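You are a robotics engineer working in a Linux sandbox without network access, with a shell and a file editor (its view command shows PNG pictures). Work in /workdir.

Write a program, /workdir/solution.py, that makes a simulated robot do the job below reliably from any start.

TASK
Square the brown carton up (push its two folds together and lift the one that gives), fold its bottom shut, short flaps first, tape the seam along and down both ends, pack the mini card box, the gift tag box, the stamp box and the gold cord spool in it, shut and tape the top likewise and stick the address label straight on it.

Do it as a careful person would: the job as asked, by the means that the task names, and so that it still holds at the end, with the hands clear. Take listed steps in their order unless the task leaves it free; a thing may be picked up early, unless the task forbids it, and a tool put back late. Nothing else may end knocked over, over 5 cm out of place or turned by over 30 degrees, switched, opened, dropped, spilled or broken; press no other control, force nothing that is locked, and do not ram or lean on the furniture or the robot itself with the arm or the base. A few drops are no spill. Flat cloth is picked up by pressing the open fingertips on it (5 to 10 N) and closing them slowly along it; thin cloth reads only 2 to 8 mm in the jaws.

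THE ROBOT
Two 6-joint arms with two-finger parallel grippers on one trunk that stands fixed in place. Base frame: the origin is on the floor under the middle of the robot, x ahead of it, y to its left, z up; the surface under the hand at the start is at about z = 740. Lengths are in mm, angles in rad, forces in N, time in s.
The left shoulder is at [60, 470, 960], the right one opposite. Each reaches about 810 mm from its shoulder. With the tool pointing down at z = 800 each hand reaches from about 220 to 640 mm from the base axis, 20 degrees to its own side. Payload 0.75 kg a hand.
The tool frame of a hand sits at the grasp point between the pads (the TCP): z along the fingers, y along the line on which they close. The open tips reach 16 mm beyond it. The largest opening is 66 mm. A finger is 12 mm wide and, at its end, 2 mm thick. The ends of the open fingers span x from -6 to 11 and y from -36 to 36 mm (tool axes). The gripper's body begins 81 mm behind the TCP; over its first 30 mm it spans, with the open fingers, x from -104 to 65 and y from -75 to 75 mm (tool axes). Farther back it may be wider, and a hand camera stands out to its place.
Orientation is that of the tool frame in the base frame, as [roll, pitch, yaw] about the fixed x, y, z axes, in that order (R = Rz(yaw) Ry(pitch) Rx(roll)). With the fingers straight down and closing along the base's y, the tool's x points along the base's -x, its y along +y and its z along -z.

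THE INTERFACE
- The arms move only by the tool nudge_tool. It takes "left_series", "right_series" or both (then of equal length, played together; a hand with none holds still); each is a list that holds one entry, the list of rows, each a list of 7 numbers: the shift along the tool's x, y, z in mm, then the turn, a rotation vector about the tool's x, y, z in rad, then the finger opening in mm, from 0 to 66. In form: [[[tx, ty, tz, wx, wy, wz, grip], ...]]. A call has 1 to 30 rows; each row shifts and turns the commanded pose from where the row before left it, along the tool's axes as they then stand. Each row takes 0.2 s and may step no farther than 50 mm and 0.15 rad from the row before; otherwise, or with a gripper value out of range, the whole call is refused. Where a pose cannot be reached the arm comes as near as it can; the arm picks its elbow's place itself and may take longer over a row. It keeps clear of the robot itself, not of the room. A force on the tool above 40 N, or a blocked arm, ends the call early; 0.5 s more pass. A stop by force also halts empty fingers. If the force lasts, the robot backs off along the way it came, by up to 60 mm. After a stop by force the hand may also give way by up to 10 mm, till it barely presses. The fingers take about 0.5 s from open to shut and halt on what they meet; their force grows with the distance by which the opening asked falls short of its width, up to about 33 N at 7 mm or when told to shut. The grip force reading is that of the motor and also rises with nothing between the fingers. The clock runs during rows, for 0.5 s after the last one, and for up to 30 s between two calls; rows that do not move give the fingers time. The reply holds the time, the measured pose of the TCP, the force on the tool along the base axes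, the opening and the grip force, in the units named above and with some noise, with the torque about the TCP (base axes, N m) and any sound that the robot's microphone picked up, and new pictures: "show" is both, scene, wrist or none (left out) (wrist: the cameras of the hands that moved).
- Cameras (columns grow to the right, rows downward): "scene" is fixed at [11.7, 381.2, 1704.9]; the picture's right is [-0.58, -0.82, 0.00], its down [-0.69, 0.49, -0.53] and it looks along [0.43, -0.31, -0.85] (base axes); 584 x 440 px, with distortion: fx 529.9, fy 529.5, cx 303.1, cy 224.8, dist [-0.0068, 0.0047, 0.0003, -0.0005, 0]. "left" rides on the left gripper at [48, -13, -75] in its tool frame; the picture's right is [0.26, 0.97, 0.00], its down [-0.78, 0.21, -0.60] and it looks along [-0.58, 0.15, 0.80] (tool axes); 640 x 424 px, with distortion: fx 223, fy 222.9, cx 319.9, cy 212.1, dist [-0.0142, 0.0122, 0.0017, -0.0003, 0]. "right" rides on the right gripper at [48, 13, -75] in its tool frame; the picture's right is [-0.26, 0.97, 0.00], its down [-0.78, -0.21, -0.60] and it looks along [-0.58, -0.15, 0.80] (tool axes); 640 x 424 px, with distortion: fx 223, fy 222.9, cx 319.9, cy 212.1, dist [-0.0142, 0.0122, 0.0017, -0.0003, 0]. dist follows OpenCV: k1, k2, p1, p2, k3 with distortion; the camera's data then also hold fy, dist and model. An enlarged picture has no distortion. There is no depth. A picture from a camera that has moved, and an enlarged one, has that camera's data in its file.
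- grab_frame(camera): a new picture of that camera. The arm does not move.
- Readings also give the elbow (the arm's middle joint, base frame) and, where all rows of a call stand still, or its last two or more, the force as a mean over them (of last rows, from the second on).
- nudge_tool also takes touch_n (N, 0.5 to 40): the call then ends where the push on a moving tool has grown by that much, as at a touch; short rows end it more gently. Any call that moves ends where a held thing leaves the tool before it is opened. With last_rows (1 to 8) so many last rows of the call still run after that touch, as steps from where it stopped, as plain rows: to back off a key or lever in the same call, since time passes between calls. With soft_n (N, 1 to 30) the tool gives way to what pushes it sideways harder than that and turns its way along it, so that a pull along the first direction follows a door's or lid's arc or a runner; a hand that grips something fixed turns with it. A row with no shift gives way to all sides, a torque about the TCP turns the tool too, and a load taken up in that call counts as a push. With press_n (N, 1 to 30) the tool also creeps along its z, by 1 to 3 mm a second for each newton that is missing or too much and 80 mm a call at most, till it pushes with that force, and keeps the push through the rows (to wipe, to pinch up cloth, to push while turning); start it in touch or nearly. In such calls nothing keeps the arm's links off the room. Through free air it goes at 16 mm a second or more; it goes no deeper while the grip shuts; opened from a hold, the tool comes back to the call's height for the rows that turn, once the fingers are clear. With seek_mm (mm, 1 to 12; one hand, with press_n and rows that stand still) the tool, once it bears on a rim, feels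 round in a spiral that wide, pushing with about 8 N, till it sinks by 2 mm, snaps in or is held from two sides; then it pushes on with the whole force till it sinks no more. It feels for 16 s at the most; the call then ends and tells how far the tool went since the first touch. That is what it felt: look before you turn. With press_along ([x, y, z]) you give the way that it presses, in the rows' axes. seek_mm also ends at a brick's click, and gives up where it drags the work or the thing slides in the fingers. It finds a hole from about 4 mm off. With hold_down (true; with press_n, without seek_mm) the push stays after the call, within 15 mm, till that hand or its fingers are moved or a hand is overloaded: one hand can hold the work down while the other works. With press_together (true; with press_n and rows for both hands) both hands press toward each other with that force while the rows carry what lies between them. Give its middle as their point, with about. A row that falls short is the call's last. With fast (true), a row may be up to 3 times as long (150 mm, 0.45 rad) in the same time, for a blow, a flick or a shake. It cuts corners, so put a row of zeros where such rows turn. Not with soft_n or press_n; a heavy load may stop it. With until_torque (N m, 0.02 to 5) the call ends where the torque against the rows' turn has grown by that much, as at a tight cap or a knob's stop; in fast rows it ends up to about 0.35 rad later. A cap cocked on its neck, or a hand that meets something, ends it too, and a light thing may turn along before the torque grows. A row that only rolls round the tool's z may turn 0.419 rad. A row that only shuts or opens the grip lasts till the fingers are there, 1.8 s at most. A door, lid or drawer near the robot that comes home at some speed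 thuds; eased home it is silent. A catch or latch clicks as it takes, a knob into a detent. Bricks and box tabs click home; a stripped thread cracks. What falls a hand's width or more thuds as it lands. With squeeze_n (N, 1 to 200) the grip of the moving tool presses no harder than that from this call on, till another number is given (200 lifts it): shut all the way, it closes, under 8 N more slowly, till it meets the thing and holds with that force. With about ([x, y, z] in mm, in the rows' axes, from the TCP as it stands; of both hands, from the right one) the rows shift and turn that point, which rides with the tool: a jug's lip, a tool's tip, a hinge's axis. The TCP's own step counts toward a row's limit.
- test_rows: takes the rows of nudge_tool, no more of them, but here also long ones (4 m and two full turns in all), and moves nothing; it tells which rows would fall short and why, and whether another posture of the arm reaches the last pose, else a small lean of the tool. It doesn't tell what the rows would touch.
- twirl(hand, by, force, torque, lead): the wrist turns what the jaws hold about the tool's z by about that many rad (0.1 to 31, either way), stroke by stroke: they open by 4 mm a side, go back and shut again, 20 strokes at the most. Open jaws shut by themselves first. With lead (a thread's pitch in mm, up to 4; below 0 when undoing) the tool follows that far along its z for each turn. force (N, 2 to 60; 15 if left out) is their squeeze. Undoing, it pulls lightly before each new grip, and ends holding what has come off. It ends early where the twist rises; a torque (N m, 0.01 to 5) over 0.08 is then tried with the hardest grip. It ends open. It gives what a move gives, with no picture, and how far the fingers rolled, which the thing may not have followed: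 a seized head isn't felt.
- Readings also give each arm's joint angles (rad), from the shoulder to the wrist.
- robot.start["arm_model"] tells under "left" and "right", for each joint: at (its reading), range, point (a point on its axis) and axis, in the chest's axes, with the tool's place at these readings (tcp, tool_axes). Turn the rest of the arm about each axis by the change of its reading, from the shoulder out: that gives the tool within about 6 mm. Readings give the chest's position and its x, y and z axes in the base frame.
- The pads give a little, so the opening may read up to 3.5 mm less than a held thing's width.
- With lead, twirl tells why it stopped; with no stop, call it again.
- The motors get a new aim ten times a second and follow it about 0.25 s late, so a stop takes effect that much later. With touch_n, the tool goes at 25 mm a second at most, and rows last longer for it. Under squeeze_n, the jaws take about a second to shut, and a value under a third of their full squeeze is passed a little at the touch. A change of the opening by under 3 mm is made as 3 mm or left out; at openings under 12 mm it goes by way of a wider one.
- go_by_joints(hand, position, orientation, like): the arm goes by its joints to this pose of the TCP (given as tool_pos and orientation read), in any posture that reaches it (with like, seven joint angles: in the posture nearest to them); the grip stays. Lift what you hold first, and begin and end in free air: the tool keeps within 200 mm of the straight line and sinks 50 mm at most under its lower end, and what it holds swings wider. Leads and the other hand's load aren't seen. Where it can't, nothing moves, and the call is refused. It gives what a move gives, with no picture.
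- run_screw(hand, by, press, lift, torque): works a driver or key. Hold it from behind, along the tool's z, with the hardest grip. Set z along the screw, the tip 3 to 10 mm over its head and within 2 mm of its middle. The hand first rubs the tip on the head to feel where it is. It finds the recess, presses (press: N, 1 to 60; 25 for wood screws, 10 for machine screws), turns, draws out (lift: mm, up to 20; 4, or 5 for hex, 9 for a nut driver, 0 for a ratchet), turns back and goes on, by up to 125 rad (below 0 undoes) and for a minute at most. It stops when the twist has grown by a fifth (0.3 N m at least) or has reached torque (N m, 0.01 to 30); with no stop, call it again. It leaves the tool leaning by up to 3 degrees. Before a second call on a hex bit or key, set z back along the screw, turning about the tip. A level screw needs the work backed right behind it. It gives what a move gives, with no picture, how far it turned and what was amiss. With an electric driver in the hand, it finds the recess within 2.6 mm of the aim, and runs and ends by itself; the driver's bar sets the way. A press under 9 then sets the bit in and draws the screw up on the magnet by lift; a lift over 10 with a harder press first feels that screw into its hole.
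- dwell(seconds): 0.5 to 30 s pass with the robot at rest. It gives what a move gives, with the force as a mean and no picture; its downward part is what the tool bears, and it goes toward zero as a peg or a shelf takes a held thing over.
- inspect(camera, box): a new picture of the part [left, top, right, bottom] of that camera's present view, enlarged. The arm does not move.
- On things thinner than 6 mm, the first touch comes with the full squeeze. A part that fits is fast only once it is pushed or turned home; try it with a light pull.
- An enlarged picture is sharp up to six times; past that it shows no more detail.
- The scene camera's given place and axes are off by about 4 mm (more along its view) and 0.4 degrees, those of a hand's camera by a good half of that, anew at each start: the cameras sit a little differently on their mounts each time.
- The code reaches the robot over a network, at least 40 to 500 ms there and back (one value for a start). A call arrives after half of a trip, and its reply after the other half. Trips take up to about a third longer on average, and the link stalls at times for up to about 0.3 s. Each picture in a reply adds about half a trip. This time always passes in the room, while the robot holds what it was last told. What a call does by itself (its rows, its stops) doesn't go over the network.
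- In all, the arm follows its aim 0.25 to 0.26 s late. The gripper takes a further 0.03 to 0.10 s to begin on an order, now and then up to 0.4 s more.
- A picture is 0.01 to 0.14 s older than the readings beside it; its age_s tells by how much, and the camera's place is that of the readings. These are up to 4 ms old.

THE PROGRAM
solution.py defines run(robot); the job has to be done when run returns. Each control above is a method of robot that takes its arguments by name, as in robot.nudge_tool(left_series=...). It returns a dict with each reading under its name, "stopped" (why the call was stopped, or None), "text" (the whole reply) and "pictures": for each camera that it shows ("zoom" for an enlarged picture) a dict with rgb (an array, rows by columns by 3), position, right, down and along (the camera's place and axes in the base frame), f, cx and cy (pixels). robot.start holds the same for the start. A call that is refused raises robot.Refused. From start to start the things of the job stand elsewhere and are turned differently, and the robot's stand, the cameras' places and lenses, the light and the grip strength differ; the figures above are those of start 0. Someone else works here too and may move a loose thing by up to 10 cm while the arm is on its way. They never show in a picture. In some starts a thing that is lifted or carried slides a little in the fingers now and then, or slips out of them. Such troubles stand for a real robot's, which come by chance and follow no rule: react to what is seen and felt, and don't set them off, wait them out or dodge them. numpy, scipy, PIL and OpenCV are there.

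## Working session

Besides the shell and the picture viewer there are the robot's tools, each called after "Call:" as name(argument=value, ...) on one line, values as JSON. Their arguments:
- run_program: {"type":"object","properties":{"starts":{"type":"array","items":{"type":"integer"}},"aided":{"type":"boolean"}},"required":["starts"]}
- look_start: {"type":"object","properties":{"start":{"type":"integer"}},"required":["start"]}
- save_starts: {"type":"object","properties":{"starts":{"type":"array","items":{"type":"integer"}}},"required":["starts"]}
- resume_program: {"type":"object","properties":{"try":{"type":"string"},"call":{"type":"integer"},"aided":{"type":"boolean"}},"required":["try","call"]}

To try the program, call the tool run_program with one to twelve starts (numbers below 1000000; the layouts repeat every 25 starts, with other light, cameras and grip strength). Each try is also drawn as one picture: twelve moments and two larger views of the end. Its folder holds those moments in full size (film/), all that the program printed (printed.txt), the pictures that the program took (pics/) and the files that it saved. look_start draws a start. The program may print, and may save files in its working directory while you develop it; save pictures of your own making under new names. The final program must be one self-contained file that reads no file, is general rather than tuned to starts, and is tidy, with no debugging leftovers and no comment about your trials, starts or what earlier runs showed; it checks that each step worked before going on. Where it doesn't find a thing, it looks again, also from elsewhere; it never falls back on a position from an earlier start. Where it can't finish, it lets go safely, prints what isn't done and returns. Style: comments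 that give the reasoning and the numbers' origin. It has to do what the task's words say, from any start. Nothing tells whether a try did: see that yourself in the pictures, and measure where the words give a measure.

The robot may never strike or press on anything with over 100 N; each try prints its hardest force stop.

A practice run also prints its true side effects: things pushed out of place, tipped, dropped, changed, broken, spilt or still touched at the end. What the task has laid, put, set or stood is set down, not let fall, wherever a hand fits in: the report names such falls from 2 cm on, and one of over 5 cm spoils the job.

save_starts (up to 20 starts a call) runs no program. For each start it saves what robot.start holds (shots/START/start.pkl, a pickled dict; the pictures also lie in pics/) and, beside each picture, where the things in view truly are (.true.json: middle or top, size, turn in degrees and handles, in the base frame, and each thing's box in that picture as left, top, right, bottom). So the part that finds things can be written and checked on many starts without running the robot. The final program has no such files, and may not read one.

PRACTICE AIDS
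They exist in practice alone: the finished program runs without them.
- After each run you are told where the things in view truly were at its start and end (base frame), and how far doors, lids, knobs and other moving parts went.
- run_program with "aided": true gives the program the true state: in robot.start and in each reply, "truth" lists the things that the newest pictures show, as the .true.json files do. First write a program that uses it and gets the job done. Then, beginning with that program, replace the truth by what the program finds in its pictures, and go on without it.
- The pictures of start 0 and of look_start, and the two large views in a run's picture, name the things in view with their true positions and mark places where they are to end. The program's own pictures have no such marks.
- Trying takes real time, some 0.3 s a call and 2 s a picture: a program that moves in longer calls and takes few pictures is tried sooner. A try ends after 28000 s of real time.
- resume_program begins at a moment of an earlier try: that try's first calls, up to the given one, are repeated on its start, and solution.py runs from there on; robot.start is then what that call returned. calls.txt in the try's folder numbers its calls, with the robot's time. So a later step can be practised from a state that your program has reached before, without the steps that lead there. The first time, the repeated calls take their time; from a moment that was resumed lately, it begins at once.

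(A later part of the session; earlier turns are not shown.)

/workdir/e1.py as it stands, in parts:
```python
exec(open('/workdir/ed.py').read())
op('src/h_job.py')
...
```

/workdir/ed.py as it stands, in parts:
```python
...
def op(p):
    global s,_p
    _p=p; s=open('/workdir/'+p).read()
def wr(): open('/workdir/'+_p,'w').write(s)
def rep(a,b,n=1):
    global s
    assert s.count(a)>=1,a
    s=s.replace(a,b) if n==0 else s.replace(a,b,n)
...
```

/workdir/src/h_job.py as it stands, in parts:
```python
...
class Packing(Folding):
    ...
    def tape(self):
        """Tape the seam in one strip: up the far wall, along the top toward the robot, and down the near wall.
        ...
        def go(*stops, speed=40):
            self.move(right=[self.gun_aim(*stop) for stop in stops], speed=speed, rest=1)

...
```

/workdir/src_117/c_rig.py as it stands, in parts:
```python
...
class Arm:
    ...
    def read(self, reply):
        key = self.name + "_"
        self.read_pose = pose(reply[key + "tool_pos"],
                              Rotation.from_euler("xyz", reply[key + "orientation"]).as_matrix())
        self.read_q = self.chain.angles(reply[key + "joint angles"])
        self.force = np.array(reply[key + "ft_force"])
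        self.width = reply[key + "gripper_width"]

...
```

```bash
cd /workdir && sed -n 420,984p src/h_job.py
```

```text
        """
        left, carton = self.rig.left, self.carton
        here = left.now
        away = [shifted(here, way @ d) for d in ([0, -2, 12], [0, -22, 18], [0, -40, height])]
        hung = [carton.but(T=away[-1] @ inv(here) @ turn_about(at(here, TIP * Z), -tilt * DEG * way[:, 0]) @ carton.T)
                for tilt in tilts]
        for _ in range(3):
            self.move(left=[left.pressing(here @ pose(R=rz(k * ROCK)), -3 * Z) for k in (0, 1, -1)], speed=40, spin=0.4)
            self.move(left=[away[0] @ pose(R=rz(-ROCK))] + away[1:], speed=60, rest=1)
            sights = self.sights(CAMERAS, carton.outline())
            (_, down, _), *up = (fit_carton(sights, guess, self.screens("carton")) for guess in [carton] + hung)
            NOTE("lift off", down, *[u[1:] for u in up])
            if not any(share > FOUND and score > 1.2 * down for _, score, share in up):
                return
        raise Trouble("the carton clings to the left hand")

    # -- Turning the carton -------------------------------------------------

    def facing(self, pair, *cartons):
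        """Which of the two walls of a pair each hand works on: the one that looks toward its shoulder."""
        toward = sum(c.wall(pair)[:3, 0] @ Y for c in cartons or [self.carton])
        return {"left": pair + 2 * (toward < 0), "right": pair + 2 * (toward >= 0)}

    def roll(self):
        """Lay the carton that stands with its shut end up on its far side, so that the open end looks toward the robot.

        Only the pads have friction, so each open hand straddles an edge and presses one pad's end on a wall, near the
        corner that is to rise. That makes a free pivot: the lifted carton tips by its own weight, till it hangs beyond
        the angle at which its lowest edge passes under the pivot. That edge is set down, and the carton rolled over it.
        """
        rig, carton = self.rig, self.carton
        up, rising = -Z, -np.sign(carton.T[0, 1]) * Y
        corners = at(inv(carton.T), box_corners(carton.boxes()))
        edge = corners[np.argmin(corners @ (up + rising))]
        pivot = rising * (SHORT / 2 - 17) + up * 26
        hang = 64 * DEG
        axis, spin = np.cross(rising, up), wrap(2 * heading(carton.T[:3, 0]) - np.pi) / -2

        def lying(place):
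            return [carton.but(T=pose([*place, 0], rz(spin) @ carton.T[:3, :3] @ rot(axis * np.pi / 2))).on_table()]

        last, = lying(self.spots((505, -10), lying)[0][1])
        landing = [last.but(T=last.T @ turn_about(edge, axis * (a - np.pi / 2)))
                   for a in np.linspace(hang - 6 * DEG, np.pi / 2, 4)]
        hanging = at(landing[0].T, pivot) - 0.3 * (at(last.T, pivot) - at(landing[0].T, pivot))
        cartons = [carton]
        for s in np.linspace(0, 1, 7)[1:]:
            R = rz(s * s * spin) @ carton.T[:3, :3] @ rot(axis * s * hang)
            way = (1 - s * s) * at(carton.T, pivot) + s * s * hanging
            cartons.append(carton.but(T=pose(way - R @ pivot, R)).on_table(14 * (s > 0.6)))
        cartons += landing
        walls, scenes = self.facing(0, *cartons), [self.scene(c) for c in cartons]
        turns = [np.arctan2(c.T[2, :3] @ rising, c.T[2, :3] @ up) for c in cartons]

        def holding(hand, choice, off=0.0):
            round_, tilt, slant, side = choice
            poses = []
            for c, turn in zip(cartons, turns):
                n = c.wall(walls[hand])[:3, 0]
                point = at(c.T, pivot)
                point = point + n * (n @ (c.wall(walls[hand])[:3, 3] - point) + BOARD / 2 + off)
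                followed = np.clip(1.2 * (turn - 22 * DEG), 0, 50 * DEG)    # of the carton's turn, by the hand
                free = c.T[:3, :3] @ rot(-axis * (round_ * DEG + turn - followed)) @ up
                across = np.sin(tilt * DEG) * free - np.cos(tilt * DEG) * n
                z = rot(across * slant * DEG) @ (-np.cos(tilt * DEG) * free - np.sin(tilt * DEG) * n)
                poses.append(tip_pose(point + across * OPEN / 2, axes(z, y=side * across)))
            return poses

        options = [(((a - 25) / 60) ** 2 + (slant / 25) ** 2 + abs(tilt - 42) / 20, (a, tilt, slant, side))
                   for a in range(-15, 66, 10) for tilt in (42, 50) for slant in (-30, -15, 0, 15, 30)
                   for side in (1, -1)]
        choices = {h: self.pick(h, options, lambda c: holding(h, c, 3), scenes, "take hold of the carton", OPEN)
                   for h in HANDS}
        rig.left.grip = rig.right.grip = OPEN
        self.approach(**{h: holding(h, c, 8)[0] for h, c in choices.items()})
        rig.settle(*HANDS, tries=1)
        paths = {h: [rig.arms[h].pressing(T, -7 * c.wall(walls[h])[:3, 0], [0, -choice[-1] * OPEN / 2, TIP])
                     for T, c in zip(holding(h, choice), cartons)] for h, choice in choices.items()}
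        self.move(speed=30, rest=1, **{h: p[0] for h, p in paths.items()})
        self.move(speed=80, rest=1, **{h: p[1:] for h, p in paths.items()})
        self.carton = last
        away = {h: holding(h, c, 10)[-1] for h, c in choices.items()}
        self.move(speed=60, **{h: [T, T @ pose(-40 * Z)] for h, T in away.items()})
        self.see_carton()

    def steer(self, spots, states, walls, pitch=0.0):
        """Take the carton by the flap of one of these walls through states(place), with the hand and to the place that
        suit best."""
        rig, best, hand = self.rig, np.inf, None
        for rough, place in spots:
            for h, wall in product(HANDS, walls if rough + 1.5 < best else ()):
                way = states(place)
                cost, found = self.plan({h: self.pinch(wall, (0, 20, -20, 40, -40, 60, -60), way, pitch)}, way, [wall])
                if found and rough + cost < best:
                    best, hand, paths, cartons = rough + cost, h, found, way
        if hand is None:
            raise Trouble("the hands have no room to take the carton by a flap")
        poses = paths[hand]
        rig.arms[hand].grip = 36
        self.approach(**{hand: poses[0]})
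        rig.settle(hand, tries=1)
        rig.fingers(squeeze=18, rows=6, **{hand: 0})
        self.move(speed=90, rest=1, **{hand: poses[1:]})
        self.carton = cartons[-1]
        rig.fingers(**{hand: 36})
        self.withdraw(**{hand: 55})
        self.see_carton()

    def stand_up(self):
        """Raise the lying carton by its upper flap, so that this end comes on top. Its lowest edge would wedge on the
        table as it passes under the hand, so it is lifted clear by then."""
        carton = self.carton
        axis, spin = unit(np.cross(carton.T[:3, 2], Z)), wrap(2 * heading(carton.T[:3, 0]) - np.pi) / -2

        def raising(place):
            shift, cartons = np.r_[place - carton.T[:2, 3], 0], []
            for s in np.linspace(0, 1, 10):
                T = pose(carton.T[:3, 3] + s * shift, rz(s * spin) @ rot(axis * s * np.pi / 2) @ carton.T[:3, :3])
                cartons.append(carton.but(T=T).on_table(np.interp(s, [0.2, 0.45], [0, CARRY])))
            return cartons + [cartons[-1].on_table(2)]

        # In line with a flap that droops, the wrist would come too near the robot's stand, so the hand stays level.
        upper = 1 if carton.T[2, 1] > 0 else 3
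        self.steer(self.spots((420, carton.T[1, 3]), lambda place: raising(place)[3::3]), raising, [upper],
                   np.clip(carton.folds[0, upper], 0, 20 * DEG))

    def swing(self, wanted, bearing, slack=1.0):
        """Turn and shift the standing carton by one of its long flaps, till its length lies along the bearing
        (degrees). With goods in it, it is too heavy for the flap and stays on the table."""
        T = self.carton.T
        spin, lift = wrap(2 * (bearing * DEG - heading(T[:3, 0]))) / 2, CARRY if len(self.goods) == len(GOODS) else 3

        def swinging(place):
            shift = np.r_[place - T[:2, 3], 0]
            return [self.carton.but(T=pose(T[:3, 3] + s * shift + up * Z, rz(s * spin) @ T[:3, :3]))
                    for s, up in zip([0, 0.02, 0.25, 0.5, 0.75, 1, 1], [0, lift, lift, lift, lift, lift, 2])]

        spots = self.spots(wanted, lambda place: swinging(place)[2::2])
        misplaced = np.linalg.norm(spots[0][1] - T[:2, 3]) > 18 * slack or abs(spin) > 6 * DEG * slack
        # A tube that the table's friction holds askew springs back when it is lifted.
        if misplaced or abs(self.carton.skew - np.pi / 2) > 10 * DEG:
            self.steer(spots, swinging, (1, 3))

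    # -- Flaps --------------------------------------------------------------

    def pinch(self, wall, asides, cartons, pitch=0.0):
        """Options and path for holding a flap between the pads while the carton passes through these states. The pads
        stand as if the flap were folded in less by the pitch."""
        def path(choice):
            aside, slant, side = choice
            grip = pose([0, aside, FLAP - 10], ry(pitch) @ axes(rx(slant * DEG) @ -Z, y=side * X))
            return [c.flap(wall) @ grip for c in cartons]

        return [(((aside - asides[0]) / 50) ** 2 + (slant / 45) ** 2, (aside, slant, side))
                for aside in asides for slant in range(-50, 51, 10) for side in (1, -1)], path

    def push(self, wall, asides, cartons):
        """Options and path for keeping the shut fingertips on a flap while it goes through these states."""
        angles = np.array([c.folds[0, wall] for c in cartons]) / DEG
        inward, W = np.sign(angles[-1] - angles[0]), cartons[0].wall(wall)[:3, :3]

        def path(choice):
            R, rise, aside = choice
            return [tip_pose(at(c.flap(wall), [inward * (BOARD / 2 + 2 + 8 * (a == angles[0])), aside, PUSH_REACH]),
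                             rot(-W[:, 1] * rise * DEG * (a - angles[0]) / (angles[-1] - angles[0])) @ R)
                    for c, a in zip(cartons, angles)]

        # A finger's sides spread by 21 degrees, so it must lean more than that from the flap to touch with its tip.
        lean = -15 if inward < 0 else 38 - angles[0] / (2 if angles[0] < 0 else 3)
        return [(cost + abs(rise) / 100 + k / 3, (R, rise, aside))
                for cost, R in stances(W @ [-np.tan(lean * DEG), -asides[0] / 80, -1], 30, step=15)
                for rise in ((0, -20) if inward < 0 else (0, 20, 35)) for k, aside in enumerate(asides)], path

    def bear(self, wall, asides, cartons):
        """As push, for holding the carton fast through a flap that comes to lie on the goods."""
        def path(choice):
            R, aside = choice
            return [tip_pose(at(c.flap(wall), [BOARD / 2 + 8 * (c is cartons[0]), aside, 46]), R) for c in cartons]

        return [(cost + k / 3, (R, aside))
                for cost, R in gripping(cartons[-1].flap(wall)[:3, 0]) for k, aside in enumerate(asides)], path

    def plan(self, tasks, cartons, walls):
        """Cost and tool poses for the tasks (options and path) of one or both hands, each on the flap of its wall."""
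        arms = self.rig.arms
        whole = {h: (options, lambda choice, path=path: [path(choice)[0] @ pose(-55 * Z)] + path(choice),
                     [self.scene(c, stub=wall) for c in cartons[:1] + cartons])
                 for (h, (options, path)), wall in zip(tasks.items(), walls)}
        if len(tasks) == 2:
            cost, choices = choose_both(arms, whole, 15.0)
        else:
            (hand, (*task, scenes)), = whole.items()
            idle = arms[opposite(hand)]
            cost, choice = choose(arms[hand], *task, [scene.beside(arm_balls(idle, idle.q)) for scene in scenes], 15.0)
            choices = choice and {hand: choice}
        NOTE("plan", walls, cost, *(choices or {}).items())
        return cost, choices and {h: tasks[h][1](choice) for h, choice in choices.items()}

    def bend(self, *alternatives):
        """Bend flaps by the best of the alternatives, and return the hands' paths. An alternative has, for one or both
        hands, the method (pinch, bear or push), the wall, the angles (degrees) and the places along the flap.

        The carton slides more easily than a flap bends, so a hand that pinches or bears takes up the other one's push,
        and a hand whose flap lies shut holds the carton down through it.
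        """
        rig, carton, plans = self.rig, self.carton, []
        for moves in alternatives:
            walls = [wall for _, wall, _, _ in moves.values()]
            cartons = [carton.but(folds=dict(zip(walls, step)))
                       for step in np.transpose([angles for _, _, angles, _ in moves.values()]) * DEG]
            tasks = {h: method(wall, asides, cartons) for h, (method, wall, _, asides) in moves.items()}
            plans.append((*self.plan(tasks, cartons, walls), moves, cartons))
        _, paths, moves, cartons = min(plans, key=lambda plan: plan[0])
        if paths is None:
            raise Trouble("the hands have no room to fold the flaps")
        forces, pinchers = {}, [h for h in moves if moves[h][0] == self.pinch]
        for h, (_, wall, angles, _) in moves.items():
            forces[h] = np.array([0 * Z if a == angles[0] else -HOLD_DOWN * Z if a == angles[-1] > 90 else
                                  -flap_torque(wall, a - carton.folds[0, wall] / DEG) / PUSH_REACH * c.flap(wall)[:3, 0]
                                  for a, c in zip(angles, cartons)])
            rig.arms[h].grip = 36 if h in pinchers else 0
        for h in moves:
            if moves[h][0] != self.push:
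                forces[h][:, :2] = -forces[opposite(h)][:, :2]
        self.approach(**{h: p[0] for h, p in paths.items()})
        for h in pinchers:
            forces[h][:, 2] = -4
            rig.settle(h, tries=1)
            rig.fingers(squeeze=30, rows=6, **{h: 0})
        aims = {h: [rig.arms[h].pressing(*pair) for pair in zip(p, forces[h])][1:] for h, p in paths.items()}
        self.move(speed=28, rest=15, **aims)
        self.carton = cartons[-1]
        return paths

    def let_go(self, paths, walls):
        """Let bent flaps spring back, which they do by about four tenths."""
        self.move(speed=70, **{h: [p[-3], shifted(p[-3] @ pose(-25 * Z), 45 * Z)] for h, p in paths.items()})
        self.carton = self.carton.but(folds={wall: SPRING_BACK * self.carton.folds[0, wall] for wall in walls})
        self.see_carton()

    def face_robot(self, slack):
        """Stand the carton across, where both hands reach over its flaps; to be packed, nearer to the goods."""
        self.swing(PACKING_PLACE if self.carton.taped[1] else (400, 0), -90, slack)

    def flare(self):
        """Bend the long flaps out of the hands' way: the near one between the pads, the far one from inside."""
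        self.face_robot(1)
        near, far = (3, 1) if self.carton.T[0, 1] > 0 else (1, 3)
        rest = self.carton.folds[0] / DEG
        pulled = np.linspace(rest[near], -48, 5)
        pushed = np.r_[rest[far] + 10, np.linspace(rest[far], -48, 5)[1:]]
        paths = self.bend(*({a: (self.pinch, near, pulled, [0, 20, -20]), b: (self.push, far, pushed, [0, 20, -20])}
< truncated lines 253-306 >
...om to fold a short flap")
        rig.arms[holder].grip, rig.arms[hand].grip = 36, 0
        self.approach(**{holder: hold, hand: poses[0]})
        rig.settle(*HANDS, tries=1)
        rig.fingers(squeeze=20, rows=6, **{holder: 0})
        # The fold's torque (N mm) on its first and on its second bending, over the fingertips' lever.
        needed = np.r_[np.interp(first - rest, [0, 15, 135], [0, 250, 500]) / 68,
                       np.interp(second, [max(55, rest), 110, 149], [0, 430, 530]) / reach]
        forces = [-force * carton.flap(wall, a * DEG)[:3, 0] for a, force in zip(first + second, needed)]
        pushes = [rig.arms[hand].pressing(T, force) for T, force in zip(poses, forces)]
        holds = [rig.arms[holder].pressing(hold, -force * [1, 1, 0]) for force in forces]
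        self.move(speed=10, **{hand: pushes[1:4], holder: holds[1:4]})
        self.move(speed=30, rest=5, **{hand: pushes[4:6], holder: holds[4:6]})
        self.move(speed=80, **{hand: [poses[4], poses[3], poses[2], poses[6]], holder: hold})
        if deep:
            self.move(speed=45, rest=25, **{hand: pushes[7:], holder: holds[7:]})
            self.move(speed=80, **{hand: [poses[-3], poses[-5], poses[-6]], holder: hold})
        self.carton = carton.but(folds={wall: SPRING_BACK * max(first + second) * DEG})
        self.withdraw(**{hand: 80})
        rig.fingers(**{holder: 36})
        self.withdraw(**{holder: 55})
        self.see_carton()

    def crease_long(self):
        """Fold both long flaps down and let them go. First the seam is turned so that the right hand can tape it."""
        self.swing(*TAPING_PLACE)
        rig, walls, S, packed = self.rig, self.facing(1), self.seam_frame(), self.carton.taped[1]

        def folding(hand, wait=0, asides=(0, -20, 20)):
            first = min(CREASED, self.carton.folds[0, walls[hand]] / DEG) - 8
            angles = [first] * (1 + wait) + [a for a in (-12, 8, 20, 32, 43, 54, 65, 80, 91) if a > first + 10]
            return self.push, walls[hand], angles, asides

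        if packed:
            # The flap over the pile could not be creased, so the left hand holds it till the first long flap lies on
            # it. The right hand pushes close to it, or the carton would swing round the left one.
            wall = 0 if self.carton.wall(0)[:3, 0] @ S[:3, 0] < 0 else 2
            closing, first = folding("right", 2, (-40, -34, -28)), self.carton.folds[0, wall] / DEG - 8
            angles = [first, (first + ON_GOODS) / 2] + [ON_GOODS] * (len(closing[2]) - 2)
            holding = self.bear, wall, angles, (-32, -26, -38)
        else:
            # A push under the flared flap would lift the light carton and tilt it about the pinched flap's fold.
            # Bending that flap inward first presses the carton down against this.
            closing, first = folding("right", 1), self.carton.folds[0, walls["left"]] / DEG
            angles = [first] + [max(first, min(a + 28, 8)) for a in closing[2][1:]]
            holding = self.pinch, walls["left"], angles, (0, -20, 20)
        paths = self.bend({"left": holding, "right": closing})
        if packed:
            self.carton = self.carton.but(folds={wall: np.pi / 2})
        else:
            rig.fingers(left=24)
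        self.move(left=rig.left.now @ pose(-15 * Z), speed=80)
        self.withdraw(left=80)
        self.let_go(paths | self.bend({"left": folding("left")}), (1, 3))

    def hold_shut(self):
        """Press both long flaps down with the left hand, a fingertip on each, clear of where the tape begins."""
        rig, left, S = self.rig, self.rig.left, self.seam_frame()
        R = min((axes(S[:3, :3] @ [np.sin(40 * DEG), 0, -np.cos(40 * DEG)], y=s * S[:3, 1]) for s in (1, -1)),
                key=lambda R: abs(left.solve(pose(S[:3, 3], R))[5]))
        rest = min(CREASED, self.carton.folds[0, [1, 3]].min() / DEG)
        reach = 60.0    # from the folds; the jaws close as these spots near each other, so that the pads need not slide
        for angle in (rest - 12, rest + 8, (rest + 98) / 2, 90):
            T = tip_pose(at(S, [-40, 0, reach * np.cos(angle * DEG)]), R)
            left.grip = min(OPEN, SHORT + BOARD - 2 * reach * np.sin(angle * DEG))
            if angle < rest:
                self.travel(rest=1, left=shifted(T, 40 * Z))
                self.confirm()
                self.move(left=T, speed=80, rest=1)
                rig.settle("left")
            else:
                force = 2 * flap_torque(1, angle - rest) / reach + 5 * (angle == 90)
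                self.move(left=left.pressing(T, -force * Z), speed=40, rest=1)
        sights, shut = self.sights(CAMERAS, self.carton.outline()), dict.fromkeys(range(4), np.pi / 2)
        carton, _, share = fit_carton(sights, self.carton.but(folds=shut), self.screens("carton"))
        NOTE("shut", at(inv(S) @ left.now, TIP * Z), share)
        if share < FOUND or left.now[2, 3] > T[2, 3] + 9:
            raise Trouble("the long flaps do not shut")
        self.carton = self.last_seen = carton.but(folds=shut)


class Packing(Folding):
    """The steps in which a hand brings something to the carton: the tape, the goods and the label."""

    # -- Taking up and putting back -----------------------------------------

    def grasp(self, arm, name, take, grip, way, squeeze):
        """Grip a thing at the tool pose `take`; way has the tool poses that lead up from where it belongs."""
        rig = self.rig
        for T, speed in ((take @ pose(-30 * Z), 150), (take, 60)):
            self.move(speed=speed, rest=1, **{arm.name: T})
            NOTE("grasp", name, np.round((inv(arm.aim) @ arm.now)[:3, 3]), np.round(arm.force))
            # The tips go 15 mm down past a good's top; one that lands on it must not be pushed on.
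            if (inv(arm.aim) @ arm.now)[2, 3] < -9:
                raise Trouble("a finger has run against the %s" % name)
            rig.settle(arm.name)
        self.held, self.grip = Held(arm, name, [T @ inv(grip) for T in way], arm.grip), grip
        del self.things[name]
        rig.fingers(squeeze=squeeze, rows=6, **{arm.name: 0})
        self.feel()

    def feel(self):
        if self.held.arm.width < EMPTY:
            raise Trouble("the %s is not in the hand" % self.held.name)

    def carry(self, balls):
        self.held.arm.carried = np.c_[at(inv(self.grip), balls[:, :3]), balls[:, 3:]]

    def forget_held(self):
        """Till the next look, the thing is taken to lie in its old place."""
        arm, name, *_ = self.held
        self.held = arm.load = arm.carried = None
        if name in self.places:
            self.things[name] = placed(self.places[name], THINGS[name].bulk)

    def put_back(self):
        """Set the held thing down in its place, by the way that it came."""
        arm, name, way, opening = self.held
        poses = self.homeward() if name == "tape gun" else [F @ self.grip for F in way]
        self.travel(**{arm.name: poses[-1]})
        self.move(speed=80, spin=0.4, **{arm.name: poses[-2]})
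        arm.load = arm.load and (GUN_ON_NOSE, arm.load[1])
        self.move(speed=80, spin=0.4, rest=1, **{arm.name: poses[-3::-1]})
        self.forget_held()
        self.gun_home = None
        self.rig.fingers(**{arm.name: opening})
        self.withdraw(**{arm.name: 90})

    # -- Tape ---------------------------------------------------------------

    def plan_gun(self, G, grips):
        """The best of the grips (cost, grip), and tool poses that tip the gun, which lies in the frame G, up over its
        nose and lift it."""
        nose = at(G, [5, -8, -GUN_HEIGHT])

        def raising(choice, shares=(0.33, 0.65)):
            grip, lean, elevation, veer = choice
            upright = rotvec(gun_pose(Z, elevation, rz(veer * DEG) @ -G[:3, 0])[:3, :3] @ G[:3, :3].T)
            poses = [turn_about(nose, upright * s) @ G @ grip for s in (*shares, 1)]
            lying = G @ turn_about([0, 31, -10], lean * DEG * X) @ grip
            return [lying] + poses[:-1] + [shifted(poses[-1], [-20, 0, 110])]

        options = [(cost + lean / 5 + abs(rise - 45) / 40 + abs(veer + 15) / 50, (grip, lean, rise, veer))
                   for cost, grip in grips for lean in range(2, 15) for rise in (45, 60) for veer in (0, -15, -30)]
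        choice = self.pick("right", options, raising, self.scene(without=["tape gun"]), "handle the tape gun", 22.0)
        return choice[0], raising(choice, np.linspace(0.02 * choice[1], 0.65, 10))

    def homeward(self):
        """Tool poses that lead up from the gun's place, as the gun now sits in the hand. Where it has swivelled too far
        for the arm, the hand makes up for only a part of that, and the table turns the gun back in the jaws."""
        swivel = rotvec(gun_grip(-5)[:3, :3] @ self.grip[:3, :3].T)
        self.rig.right.carried = None       # the gun is meant to touch the table
        _, poses = self.plan_gun(self.gun_home, [(4 * s, turn_about(GUN_HELD, s * swivel) @ self.grip)
                                                 for s in np.linspace(0, 1, 5)])
        self.carry(gun_balls())
        return poses

    def bend_wrist(self, flipped):
        """High above the table, let the right wrist go over to its other posture."""
        arm = self.rig.right
        if arm.flipped != flipped:
            T = pose([400, -380, 1080], axes([0.2, 0.5, -0.8], y=Y if flipped else -Y))
            self.travel(right=T)
            q = arm.chain.inverse(T @ pose(R=rz(np.pi)), flip=flipped)
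            self.ran(any(self.rig.jump("right", q) and np.abs(arm.q - q).max() < 0.15 for _ in range(3)))

    def drag_gun(self):
        """Drag the lying gun by its handle toward where it lay at first, as far as its way is free."""
        arm, G, bulk = self.rig.right, self.places["tape gun"], THINGS["tape gun"].bulk
        self.bend_wrist(False)
        scene, middle = self.scene(without=["tape gun", "rest"]), pose(GUN_HELD)
        frames = [blend(G @ middle, self.gun_first @ middle, s) @ inv(middle) for s in np.linspace(0, 1, 9)]
        others = self.scene(without=["tape gun", "rest", "table"])
        room = np.array([others.distance(at(F, box_corners(bulk))).min() for F in frames])
        free = np.cumprod(room > min(room[0], 5) - 3).sum()

        def dragging(choice):
            grip, count = choice
            return [G @ grip @ pose(-80 * Z)] + [F @ grip for F in frames[:count]]

        options = [((lean / 30) ** 2 + (-200 - x) / 80 + (len(frames) - count) / 2,
                    (tip_pose([x, *GUN_TIP[1:]], axes(ry(lean * DEG) @ -Z, y=side * Y)), count))
                   for x in range(-280, -199, 20) for lean in range(-40, 41, 10) for side in (1, -1)
                   for count in range(3, free + 1)]
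        grip, count = self.pick("right", options, dragging, scene, "drag the tape gun", 44.0)
        before, take, *way = dragging((grip, count))
        arm.grip = 44
        self.travel(rest=2, right=before)
        self.unmoved("tape gun", self.sights(["right"], self.corners("tape gun")))
        self.grasp(arm, "tape gun", take, grip, [], 200)
        self.places["tape gun"] = frames[count - 1]
        self.forget_held()      # it stays on the table, so the hand may let go of it anywhere
        self.move(right=way, speed=60, spin=0.4, rest=2)
        self.rig.fingers(right=44)
        self.withdraw(right=90)

    def take_gun(self):
        """Take the gun up by its handle. Only with the wrist bent backward can the arm take it round the carton."""
        arm, grips = self.rig.right, [(tilt / 15, gun_grip(-tilt)) for tilt in (0, 5, 10)]
        arm.grip = 44
        self.bend_wrist(True)
        try:
            _, poses = self.plan_gun(self.places["tape gun"], grips)
        except Trouble:
            self.drag_gun()     # for the next attempt
            raise
        self.travel(rest=2, right=poses[0] @ pose(-90 * Z))
        G = self.unmoved("tape gun", self.sights(["right"], self.corners("tape gun")))
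        # If the gun slipped out in an earlier attempt, it is still to go back to where it lay before that.
        self.places["tape gun"] = self.gun_home = G if self.gun_home is None else self.gun_home
        grip, poses = self.plan_gun(G, grips)
        self.travel(right=poses[0] @ pose(-90 * Z))
        self.grasp(arm, "tape gun", poses[0], grip, poses, 200)     # the full squeeze
        middle = at(inv(grip), GUN_MIDDLE)
        arm.load = (GUN_ON_NOSE, middle)
        self.move(right=poses[1:-1], speed=80, spin=0.4, rest=1)
        arm.load = (GUN_MASS, middle)
        self.carry(gun_balls())
        self.move(right=poses[-1], speed=80, spin=0.4, rest=1)
        self.feel()

    def see_held_gun(self, taped):
        """Measure how the gun sits in the hand, and where the carton has been pushed to. taped tells whether the seam
        is covered by now, so that an edge of the tape does not pass for it."""
        arm, gun = self.rig.right, THINGS["tape gun"]
        self.feel()

        def slipped(x):
            return arm.now @ inv(self.grip) @ moved(pose(GUN_HELD), x) @ pose(-GUN_HELD)

        bulk = placed(arm.now @ inv(self.grip), gun.bulk)
        sights = self.sights(CAMERAS, box_corners(bulk[:5]))
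        x, _, share = fit(sights, lambda x: placed(slipped(x), gun.solids), [8, 3, 4, 1.5, 4, 4], self.carton.boxes())
        NOTE("held gun", share, np.round(x, 1))
        if share < FOUND:
            raise Trouble("the tape gun has slipped in the hand")
        self.grip, carton = inv(slipped(x)) @ arm.now, self.carton
        screens = placed(slipped(x), gun.bulk) + self.screens("carton")
        spread = [6, 6, 0.5, 0.1, 0.1, 2]       # it can only have slid on the table
        x, _, share = fit(sights, lambda x: carton.but(T=moved(carton.T, x), taped=taped).solids(), spread, screens, 12)
        if share > SURE:
            self.carton = carton.but(T=moved(carton.T, x))

    def seam_frame(self):
        """Frame on the middle of the shut end, with x along the seam and away from the robot."""
        T = self.carton.T
        return pose(T[:3, 3] + (WALL_HALF[1] + BOARD) * Z, axes(Z, x=T[:3, 0] * np.sign(T[0, 0])))

    def gun_aim(self, along, up, elevation, push_along=0.0, push_up=0.0):
        """The aim that has the roller's middle at this place of the seam frame, pushing with this force."""
        S = self.seam_frame()
        G = gun_pose(at(S, [along, 0, up]), elevation, -S[:3, 0])
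        force = S[:3, :3] @ [push_along, 0, push_up]
        # Beyond 0.4 N m the handle prises the jaws apart, and the gun turns in them by 25 degrees for each N m.
        held = at(G, GUN_HELD)
        torque = G[:3, 2] @ (np.cross(G[:3, 3] - held, -force) + np.cross(at(G, GUN_MIDDLE) - held, -4.4 * Z)) / 1000
        T = G @ turn_about(GUN_HELD, -np.sign(torque) * max(0.0, abs(torque) - 0.4) * 25 * DEG * Z) @ self.grip
        return self.rig.right.pressing(T, force, at(inv(T), G[:3, 3]))

    def tape(self):
```

```bash
cd /workdir && grep -n "heard" src/*.py; grep -n "^LONG\|^BOARD\|^ROLLER\|^FLAP\|^HIGH\|^SHORT\|HEIGHT" src/*.py | head -20
```

```text
src/c_rig.py:159:        self.heard = ""
src/c_rig.py:171:        self.heard += " ".join(line for line in reply["text"].split("\n") if "heard:" in line)
src/h_job.py:987:        The tape takes only where the roller presses within 12 mm of the seam, and is then heard to rip off its roll.
src/h_job.py:1007:            rig.heard = ""
src/h_job.py:1014:            if "rip" not in rig.heard or "snap" in rig.heard and not fresh:
src/h_job.py:1044:        # Raising the handle brings the blade onto the tape. A rip is heard for each 25 mm laid, and this end needs two.
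src/h_job.py:1048:            if "snap" in rig.heard:
src/h_job.py:1050:            if rig.heard.count("rip") < 2:
src/h_job.py:1085:        # Glare can hide the three places on a wall; after two strips that were heard to take, that calls for no third.
src/f_things.py:5:BOARD = 3.5                     # the carton's thickness
src/f_things.py:6:LONG, SHORT, FLAP = 220.0, 160.0, 80.0
src/f_things.py:109:ROLLER = 11.8                               # radius
src/f_things.py:110:GUN_HEIGHT = 30.0                           # of its frame above the table
src/f_things.py:216:    return Thing(solids, patches, bulk, GUN_HEIGHT, ASKEW)
src/h_job.py:858:        nose = at(G, [5, -8, -GUN_HEIGHT])
```

```bash
cd /workdir && sed -n 1,16p src/f_things.py; grep -n "heard" runs/120_start325/log.txt | tail -14; sed -n 160,200p src/c_rig.py; grep -n "tails" src/*.py
```

```text
# ---------------------------------------------------------------------------
# The things. Their sizes were measured in enlarged pictures.
# ---------------------------------------------------------------------------
BOARD = 3.5                     # the carton's thickness
LONG, SHORT, FLAP = 220.0, 160.0, 80.0
FLAT = 2 * DEG                  # skew of the carton as it comes
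WALL_HALF = (47.0, 50.5)        # half height of the short walls and of the long ones, whose flaps shut on top


class Carton:
    """Four walls round the z axis of the frame T: 0 and 2 are the short ones, at +x and -x, 1 and 3 the long ones.

    skew is the angle between neighbouring walls (90 degrees when square). folds[end, wall] is how far a flap is
    folded in, and taped[end] whether tape lies on that end. End 0 is at +z, and is always the end being worked on.
    """
144:   [call 296] heard: rip, rip
146:   [call 297] heard: rip, rip
151:   [call 307] heard: rip
153:   [call 308] heard: rip
155:   [call 312] heard: snap
340:   [call 634] heard: rip
343:   [call 636] heard: rip
348:   [call 645] heard: rip
350:   [call 646] heard: rip, rip
356:   [call 657] heard: rip, rip
358:   [call 658] heard: rip, rip
363:   [call 668] heard: rip
365:   [call 669] heard: rip
367:   [call 673] heard: snap
        for h, arm in self.arms.items():
            arm.camera = inv(arm.read_pose) @ camera_pose(self.lenses[h])

    def call(self, control, **arguments):
        try:
            reply = getattr(self.robot, control)(**arguments)
        except self.robot.Refused as refusal:
            raise Trouble("the robot refused: %s" % refusal)
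        for h, arm in self.arms.items():
            if h + "_tool_pos" in reply:
                arm.read(reply)
        self.heard += " ".join(line for line in reply["text"].split("\n") if "heard:" in line)
        return reply

    def camera(self, name):
        if name == "scene":
            return self.scene_pose
        arm = self.arms[name]
        return arm.now @ arm.camera @ arm.mount

    def look(self, name, points=None, margin=1.15):
        """A picture; with points, enlarged (6 times at most) so that it just shows them."""
        T, lens = self.camera(name), self.lenses[name]
        origin = T, name, self.arms[name].read_q if name in HANDS else None
        if points is not None:
            Q = at(inv(T), points).reshape(-1, 3)
            uv = lens["f"] * Q[:, :2] / np.maximum(Q[:, 2:], 1.0) + [lens["cx"], lens["cy"]]
            size = np.array(lens["size"], float)
            low, high = np.clip(uv.min(0), 0, size), np.clip(uv.max(0), 0, size)
            half = size / 2 * np.clip(((high - low) / size).max() * margin, 1 / 6, 1)
            if half[0] < 0.45 * size[0]:
                middle = np.clip((low + high) / 2, half, size - half)
                box = np.round(np.r_[middle - half, middle + half]).astype(int).tolist()
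                return View(self.call("inspect", camera=name, box=box)["pictures"]["zoom"], *origin)
        return View(self.call("grab_frame", camera=name)["pictures"][name], *origin)

    def play(self, joints, **options):
        """Run the arms through these true joint angles, one row each. Tells whether all rows ran."""
        count = len(next(iter(joints.values())))
        for first in range(0, count, 30):
            series = {h + "_series": [[self.arms[h].row(q) for q in qs[first:first + 30]]] for h, qs in joints.items()}
src/g_see.py:352:    NOTE("tails", tail_lengths(sights, carton))
```

```bash
cd /workdir && cp -r src src_120 && cat > /tmp/e.py <<'EOF'
exec(open('/workdir/ed.py').read())
op('src/h_job.py')
rep('''        # Raising the handle brings the blade onto the tape. A rip is heard for each 25 mm laid, and this end needs two.
        depth = low
        for elevation in (44, 45, 48, 52, 56, 60, 64):
            go((-wall - (elevation - 44) / 5, depth, elevation, 5))
            if "snap" in rig.heard:
                break
            if rig.heard.count("rip") < 2:
                depth = low - 8
''', '''        # Raising the handle gives the roller room to go on to the wall's middle, and brings the blade onto the tape.
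        for elevation in (44, 45, 48, 52, 56, 60, 64):
            go((-wall - (elevation - 44) / 5, low - 8 * (elevation > 44), elevation, 5))
            if rig.heard.rfind("snap") > rig.heard.rfind("rip"):
                break
''')
wr()
EOF
python3 /tmp/e.py && sh b.sh && cat src/x_main.py
```

```text
RESUME = []
STOP = None
def run(robot):
    instrument()
    job = restore_any(robot, RESUME) if RESUME else Job(Spy(robot))
    try: job.work()
    except Stop: pass
```

Call:
run_program(starts=[234,274,326,321,313,322,325,311,319,320], aided=true)

```text
start 234: the program crashed; ended at 609 s after 314 calls; force stops 0; side effects: swap gun is still touched; swap back bottom is still touched; picture: runs/121_start234/film.png
truly, at the start (base frame, mm): brown carton middle [444.0, 69.0, 742.0], turned -78.0 degrees; mini card box middle [534.0, 369.0, 761.0], turned -85.0 degrees; brown carton inside top [400.0, 60.0, 823.0], turned -78.0 degrees; gift tag box middle [445.0, 358.0, 758.0], turned -90.0 degrees; stamp box middle [354.0, 401.0, 759.0], turned -83.0 degrees; gold cord spool middle [360.0, 306.0, 761.0], turned 93.0 degrees; address label middle [401.0, -443.0, 815.0], turned -98.0 degrees; label feeder middle [427.0, -446.0, 777.0], turned -98.0 degrees; goods tray middle [445.0, 363.0, 745.0], turned -87.0 degrees; red t-shirt middle [638.0, -618.0, 779.0], its own corners (two of the hem, then the upper outer ends) [[624.0, -585.0, 746.0], [610.0, -608.0, 746.0], [655.0, -693.0, 745.0], [571.0, -519.0, 745.0]], the middle of its top edge [669.0, -566.0, 745.0], 20% lying open; shirt basket middle [633.0, -618.0, 765.0], turned -90.0 degrees; brown carton left wall middle [438.0, 99.0, 748.0], turned to 2.0 degrees (shut 90.0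, open 0.0); brown carton left bottom flap middle [352.0, 81.0, 748.0], turned to 0.0 degrees (shut 90.0, open 0.0); brown carton left top flap middle [523.0, 117.0, 748.0], turned to 0.0 degrees (shut 90.0, open 0.0); brown carton front bottom flap middle [354.0, 51.0, 742.0], turned to 0.0 degrees (shut 90.0, open 0.0); brown carton front top flap middle [533.0, 88.0, 742.0], turned to 0.0 degrees (shut 90.0, open 0.0)
truly, at the end (base frame, mm): brown carton middle [365.0, -86.0, 871.0], turned -36.0 degrees; mini card box middle [534.0, 369.0, 761.0], turned -85.0 degrees; brown carton inside top [413.0, -19.0, 916.0], turned -36.0 degrees; gift tag box middle [445.0, 358.0, 758.0], turned -90.0 degrees; stamp box middle [354.0, 401.0, 759.0], turned -83.0 degrees; gold cord spool middle [360.0, 306.0, 761.0], turned 93.0 degrees; address label middle [401.0, -443.0, 815.0], turned -98.0 degrees; brown carton back bottom flap middle [442.0, 10.0, 922.0], turned to 90.3 degrees (shut 90.0, open 0.0); brown carton back wall middle [466.0, 44.0, 871.0], turned to 92.4 degrees (shut 90.0, open 0.0); brown carton right bottom flap middle [474.0, -61.0, 917.0], turned to 92.2 degrees (shut 90.0, open 0.0); red tape gun middle [268.0, 86.0, 1013.0], turned -40.0 degrees; brown carton front bottom flap middle [389.0, -53.0, 922.0], turned to 90.3 degrees (shut 90.0, open 0.0); brown carton left bottom flap middle [357.0, 19.0, 918.0], turned to 90.5 degrees (shut 90.0, open 0.0); brown carton right wall middle [506.0, -86.0, 871.0], turned to 87.6 degrees (shut 90.0, open 0.0); brown carton back top flap middle [466.0, 44.0, 780.0], turned to -0.2 degrees (shut 90.0, open 0.0); brown carton left wall middle [325.0, 44.0, 871.0], turned to 87.6 degrees (shut 90.0, open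 0.0)
truly, parts that move: brown carton left wall turns from 90 (shut) to 0 (open) degrees: 2 at the start, 2 to 135 on the way, 87.6 at the end; brown carton left bottom flap turns from 90 (shut) to 0 (open) degrees: 0 at the start, 0 to 151.3 on the way, 90.5 at the end; brown carton left top flap turns from 90 (shut) to 0 (open) degrees: 0 at the start, 0 to 0 on the way, 0 at the end; brown carton front bottom flap turns from 90 (shut) to 0 (open) degrees: 0 at the start, -48.5 to 90.3 on the way, 90.3 at the end; brown carton front top flap turns from 90 (shut) to 0 (open) degrees: 0 at the start, -0.8 to 2.1 on the way, 2.1 at the end; brown carton back bottom flap turns from 90 (shut) to 0 (open) degrees: 0 at the start, -37.1 to 90.4 on the way, 90.3 at the end; brown carton back wall turns from 90 (shut) to 0 (open) degrees: 178 at the start, 45 to 178 on the way, 92.4 at the end; brown carton back top flap turns from 90 (shut) to 0 (open) degrees: 0 at the start, -0.3 to 1.1 on the way, -0.2 at the end
Traceback (most recent call last):
  File "solution.py", line 3159, in run
    try: job.work()
         ~~~~~~~~^^
  File "solution.py", line 2924, in work
    if tries[stage] > TRIES or not (self.attempt(*step) or any(recoveries)):
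                                    ~~~~~~~~~~~~^^^^^^^
  File "solution.py", line 2909, in attempt
    action(*arguments)
    ~~~~~~^^^^^^^^^^^^
  File "solution.py", line 2584, in seal
    self.tape()
    ~~~~~~~~~^^
  File "solution.py", line 2570, in tape
    go((-170, depth, 50), (-170, 60, 60), speed=80)
              ^^^^^
NameError: name 'depth' is not defined

start 274: the program crashed; ended at 579 s after 318 calls; force stops 0; side effects: swap gun is still touched; swap back bottom is still touched; picture: runs/121_start274/film.png
truly, at the start (base frame, mm): brown carton middle [464.0, 185.0, 742.0], turned -104.0 degrees; mini card box middle [605.0, 472.0, 761.0], turned -76.0 degrees; brown carton inside top [421.0, 196.0, 823.0], turned -104.0 degrees; gift tag box middle [518.0, 448.0, 758.0], turned -81.0 degrees; stamp box middle [422.0, 476.0, 759.0], turned -74.0 degrees; gold cord spool middle [442.0, 383.0, 761.0], turned 102.0 degrees; address label middle [426.0, -382.0, 815.0], turned -79.0 degrees; brown carton back bottom flap middle [336.0, 52.0, 751.0], turned to 0.0 degrees (shut 90.0, open 0.0); brown carton back wall middle [425.0, 30.0, 751.0], turned to 178.0 degrees (shut 90.0, open 0.0); brown carton right wall middle [417.0, 0.0, 745.0], turned to 2.0 degrees (shut 90.0, open 0.0); goods tray middle [517.0, 453.0, 745.0], turned -78.0 degrees; brown carton front bottom flap middle [375.0, 207.0, 742.0], turned to 0.0 degrees (shut 90.0, open 0.0); brown carton right top flap middle [502.0, -21.0, 745.0], turned to -0.0 degrees (shut 90.0, open 0.0); brown carton back top flap middle [513.0, 7.0, 751.0], turned to 0.0 degrees (shut 90.0, open 0.0); brown carton left bottom flap middle [387.0, 235.0, 748.0], turned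 to 0.0 degrees (shut 90.0, open 0.0); brown carton left wall middle [471.0, 214.0, 748.0], turned to 2.0 degrees (shut 90.0, open 0.0)
truly, at the end (base frame, mm): brown carton middle [347.0, -65.0, 871.0], turned -35.0 degrees; mini card box middle [605.0, 472.0, 761.0], turned -76.0 degrees; brown carton inside top [394.0, 2.0, 916.0], turned -35.0 degrees; gift tag box middle [518.0, 448.0, 758.0], turned -81.0 degrees; stamp box middle [422.0, 476.0, 759.0], turned -74.0 degrees; gold cord spool middle [442.0, 383.0, 761.0], turned 102.0 degrees; address label middle [426.0, -382.0, 815.0], turned -79.0 degrees; brown carton back bottom flap middle [423.0, 32.0, 922.0], turned to 90.3 degrees (shut 90.0, open 0.0); brown carton back wall middle [446.0, 65.0, 871.0], turned to 92.4 degrees (shut 90.0, open 0.0); brown carton right bottom flap middle [456.0, -39.0, 917.0], turned to 91.9 degrees (shut 90.0, open 0.0); red tape gun middle [248.0, 110.0, 1012.0], turned -33.0 degrees; brown carton front bottom flap middle [370.0, -32.0, 922.0], turned to 90.2 degrees (shut 90.0, open 0.0); brown carton left bottom flap middle [337.0, 40.0, 918.0], turned to 90.6 degrees (shut 90.0, open 0.0); brown carton right wall middle [488.0, -64.0, 871.0], turned to 87.6 degrees (shut 90.0, open 0.0); brown carton left wall middle [305.0, 64.0, 871.0], turned to 87.6 degrees (shut 90.0, open 0.0); brown carton right top flap middle [488.0, -64.0, 784.0], turned to 0.0 degrees (shut 90.0, open 0.0)
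truly, parts that move: brown carton back bottom flap turns from 90 (shut) to 0 (open) degrees: 0 at the start, -39.3 to 90.4 on the way, 90.3 at the end; brown carton back wall turns from 90 (shut) to 0 (open) degrees: 178 at the start, 45 to 178 on the way, 92.4 at the end; brown carton right wall turns from 90 (shut) to 0 (open) degrees: 2 at the start, 2 to 135 on the way, 87.6 at the end; brown carton front bottom flap turns from 90 (shut) to 0 (open) degrees: 0 at the start, -48.9 to 90.3 on the way, 90.2 at the end; brown carton right top flap turns from 90 (shut) to 0 (open) degrees: -0 at the start, -0 to -0 on the way, 0 at the end; brown carton back top flap turns from 90 (shut) to 0 (open) degrees: 0 at the start, -1 to 1.1 on the way, -1 at the end; brown carton left bottom flap turns from 90 (shut) to 0 (open) degrees: 0 at the start, 0 to 151.9 on the way, 90.6 at the end; brown carton left wall turns from 90 (shut) to 0 (open) degrees: 2 at the start, 2 to 135 on the way, 87.6 at the end
Traceback (most recent call last):
  File "solution.py", line 3159, in run
    try: job.work()
         ~~~~~~~~^^
  File "solution.py", line 2924, in work
    if tries[stage] > TRIES or not (self.attempt(*step) or any(recoveries)):
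                                    ~~~~~~~~~~~~^^^^^^^
  File "solution.py", line 2909, in attempt
    action(*arguments)
    ~~~~~~^^^^^^^^^^^^
  File "solution.py", line 2584, in seal
    self.tape()
    ~~~~~~~~~^^
  File "solution.py", line 2570, in tape
    go((-170, depth, 50), (-170, 60, 60), speed=80)
              ^^^^^
NameError: name 'depth' is not defined

start 326: the program crashed; ended at 564 s after 312 calls; force stops 0; side effects: swap gun is still touched; swap back bottom is still touched; picture: runs/121_start326/film.png
truly, at the start (base frame, mm): brown carton middle [378.0, 127.0, 742.0], turned -97.0 degrees; mini card box middle [526.0, 371.0, 761.0], turned -96.0 degrees; brown carton inside top [334.0, 132.0, 823.0], turned -97.0 degrees; gift tag box middle [436.0, 378.0, 758.0], turned -101.0 degrees; stamp box middle [355.0, 438.0, 759.0], turned -94.0 degrees; gold cord spool middle [342.0, 344.0, 761.0], turned 82.0 degrees; address label middle [331.0, -429.0, 815.0], turned -70.0 degrees; brown carton back wall middle [358.0, -32.0, 751.0], turned to 178.0 degrees (shut 90.0, open 0.0); brown carton back bottom flap middle [267.0, -20.0, 751.0], turned to 0.0 degrees (shut 90.0, open 0.0); brown carton back top flap middle [448.0, -44.0, 751.0], turned to 0.0 degrees (shut 90.0, open 0.0); goods tray middle [437.0, 383.0, 745.0], turned -98.0 degrees; brown carton front bottom flap middle [287.0, 138.0, 742.0], turned to 0.0 degrees (shut 90.0, open 0.0); brown carton left wall middle [382.0, 157.0, 748.0], turned to 2.0 degrees (shut 90.0, open 0.0); brown carton left bottom flap middle [295.0, 168.0, 748.0], turned to 0.0 degrees (shut 90.0, open 0.0); brown carton front top flap middle [469.0, 115.0, 742.0], turned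 to 0.0 degrees (shut 90.0, open 0.0); brown carton left top flap middle [469.0, 145.0, 748.0], turned to 0.0 degrees (shut 90.0, open 0.0)
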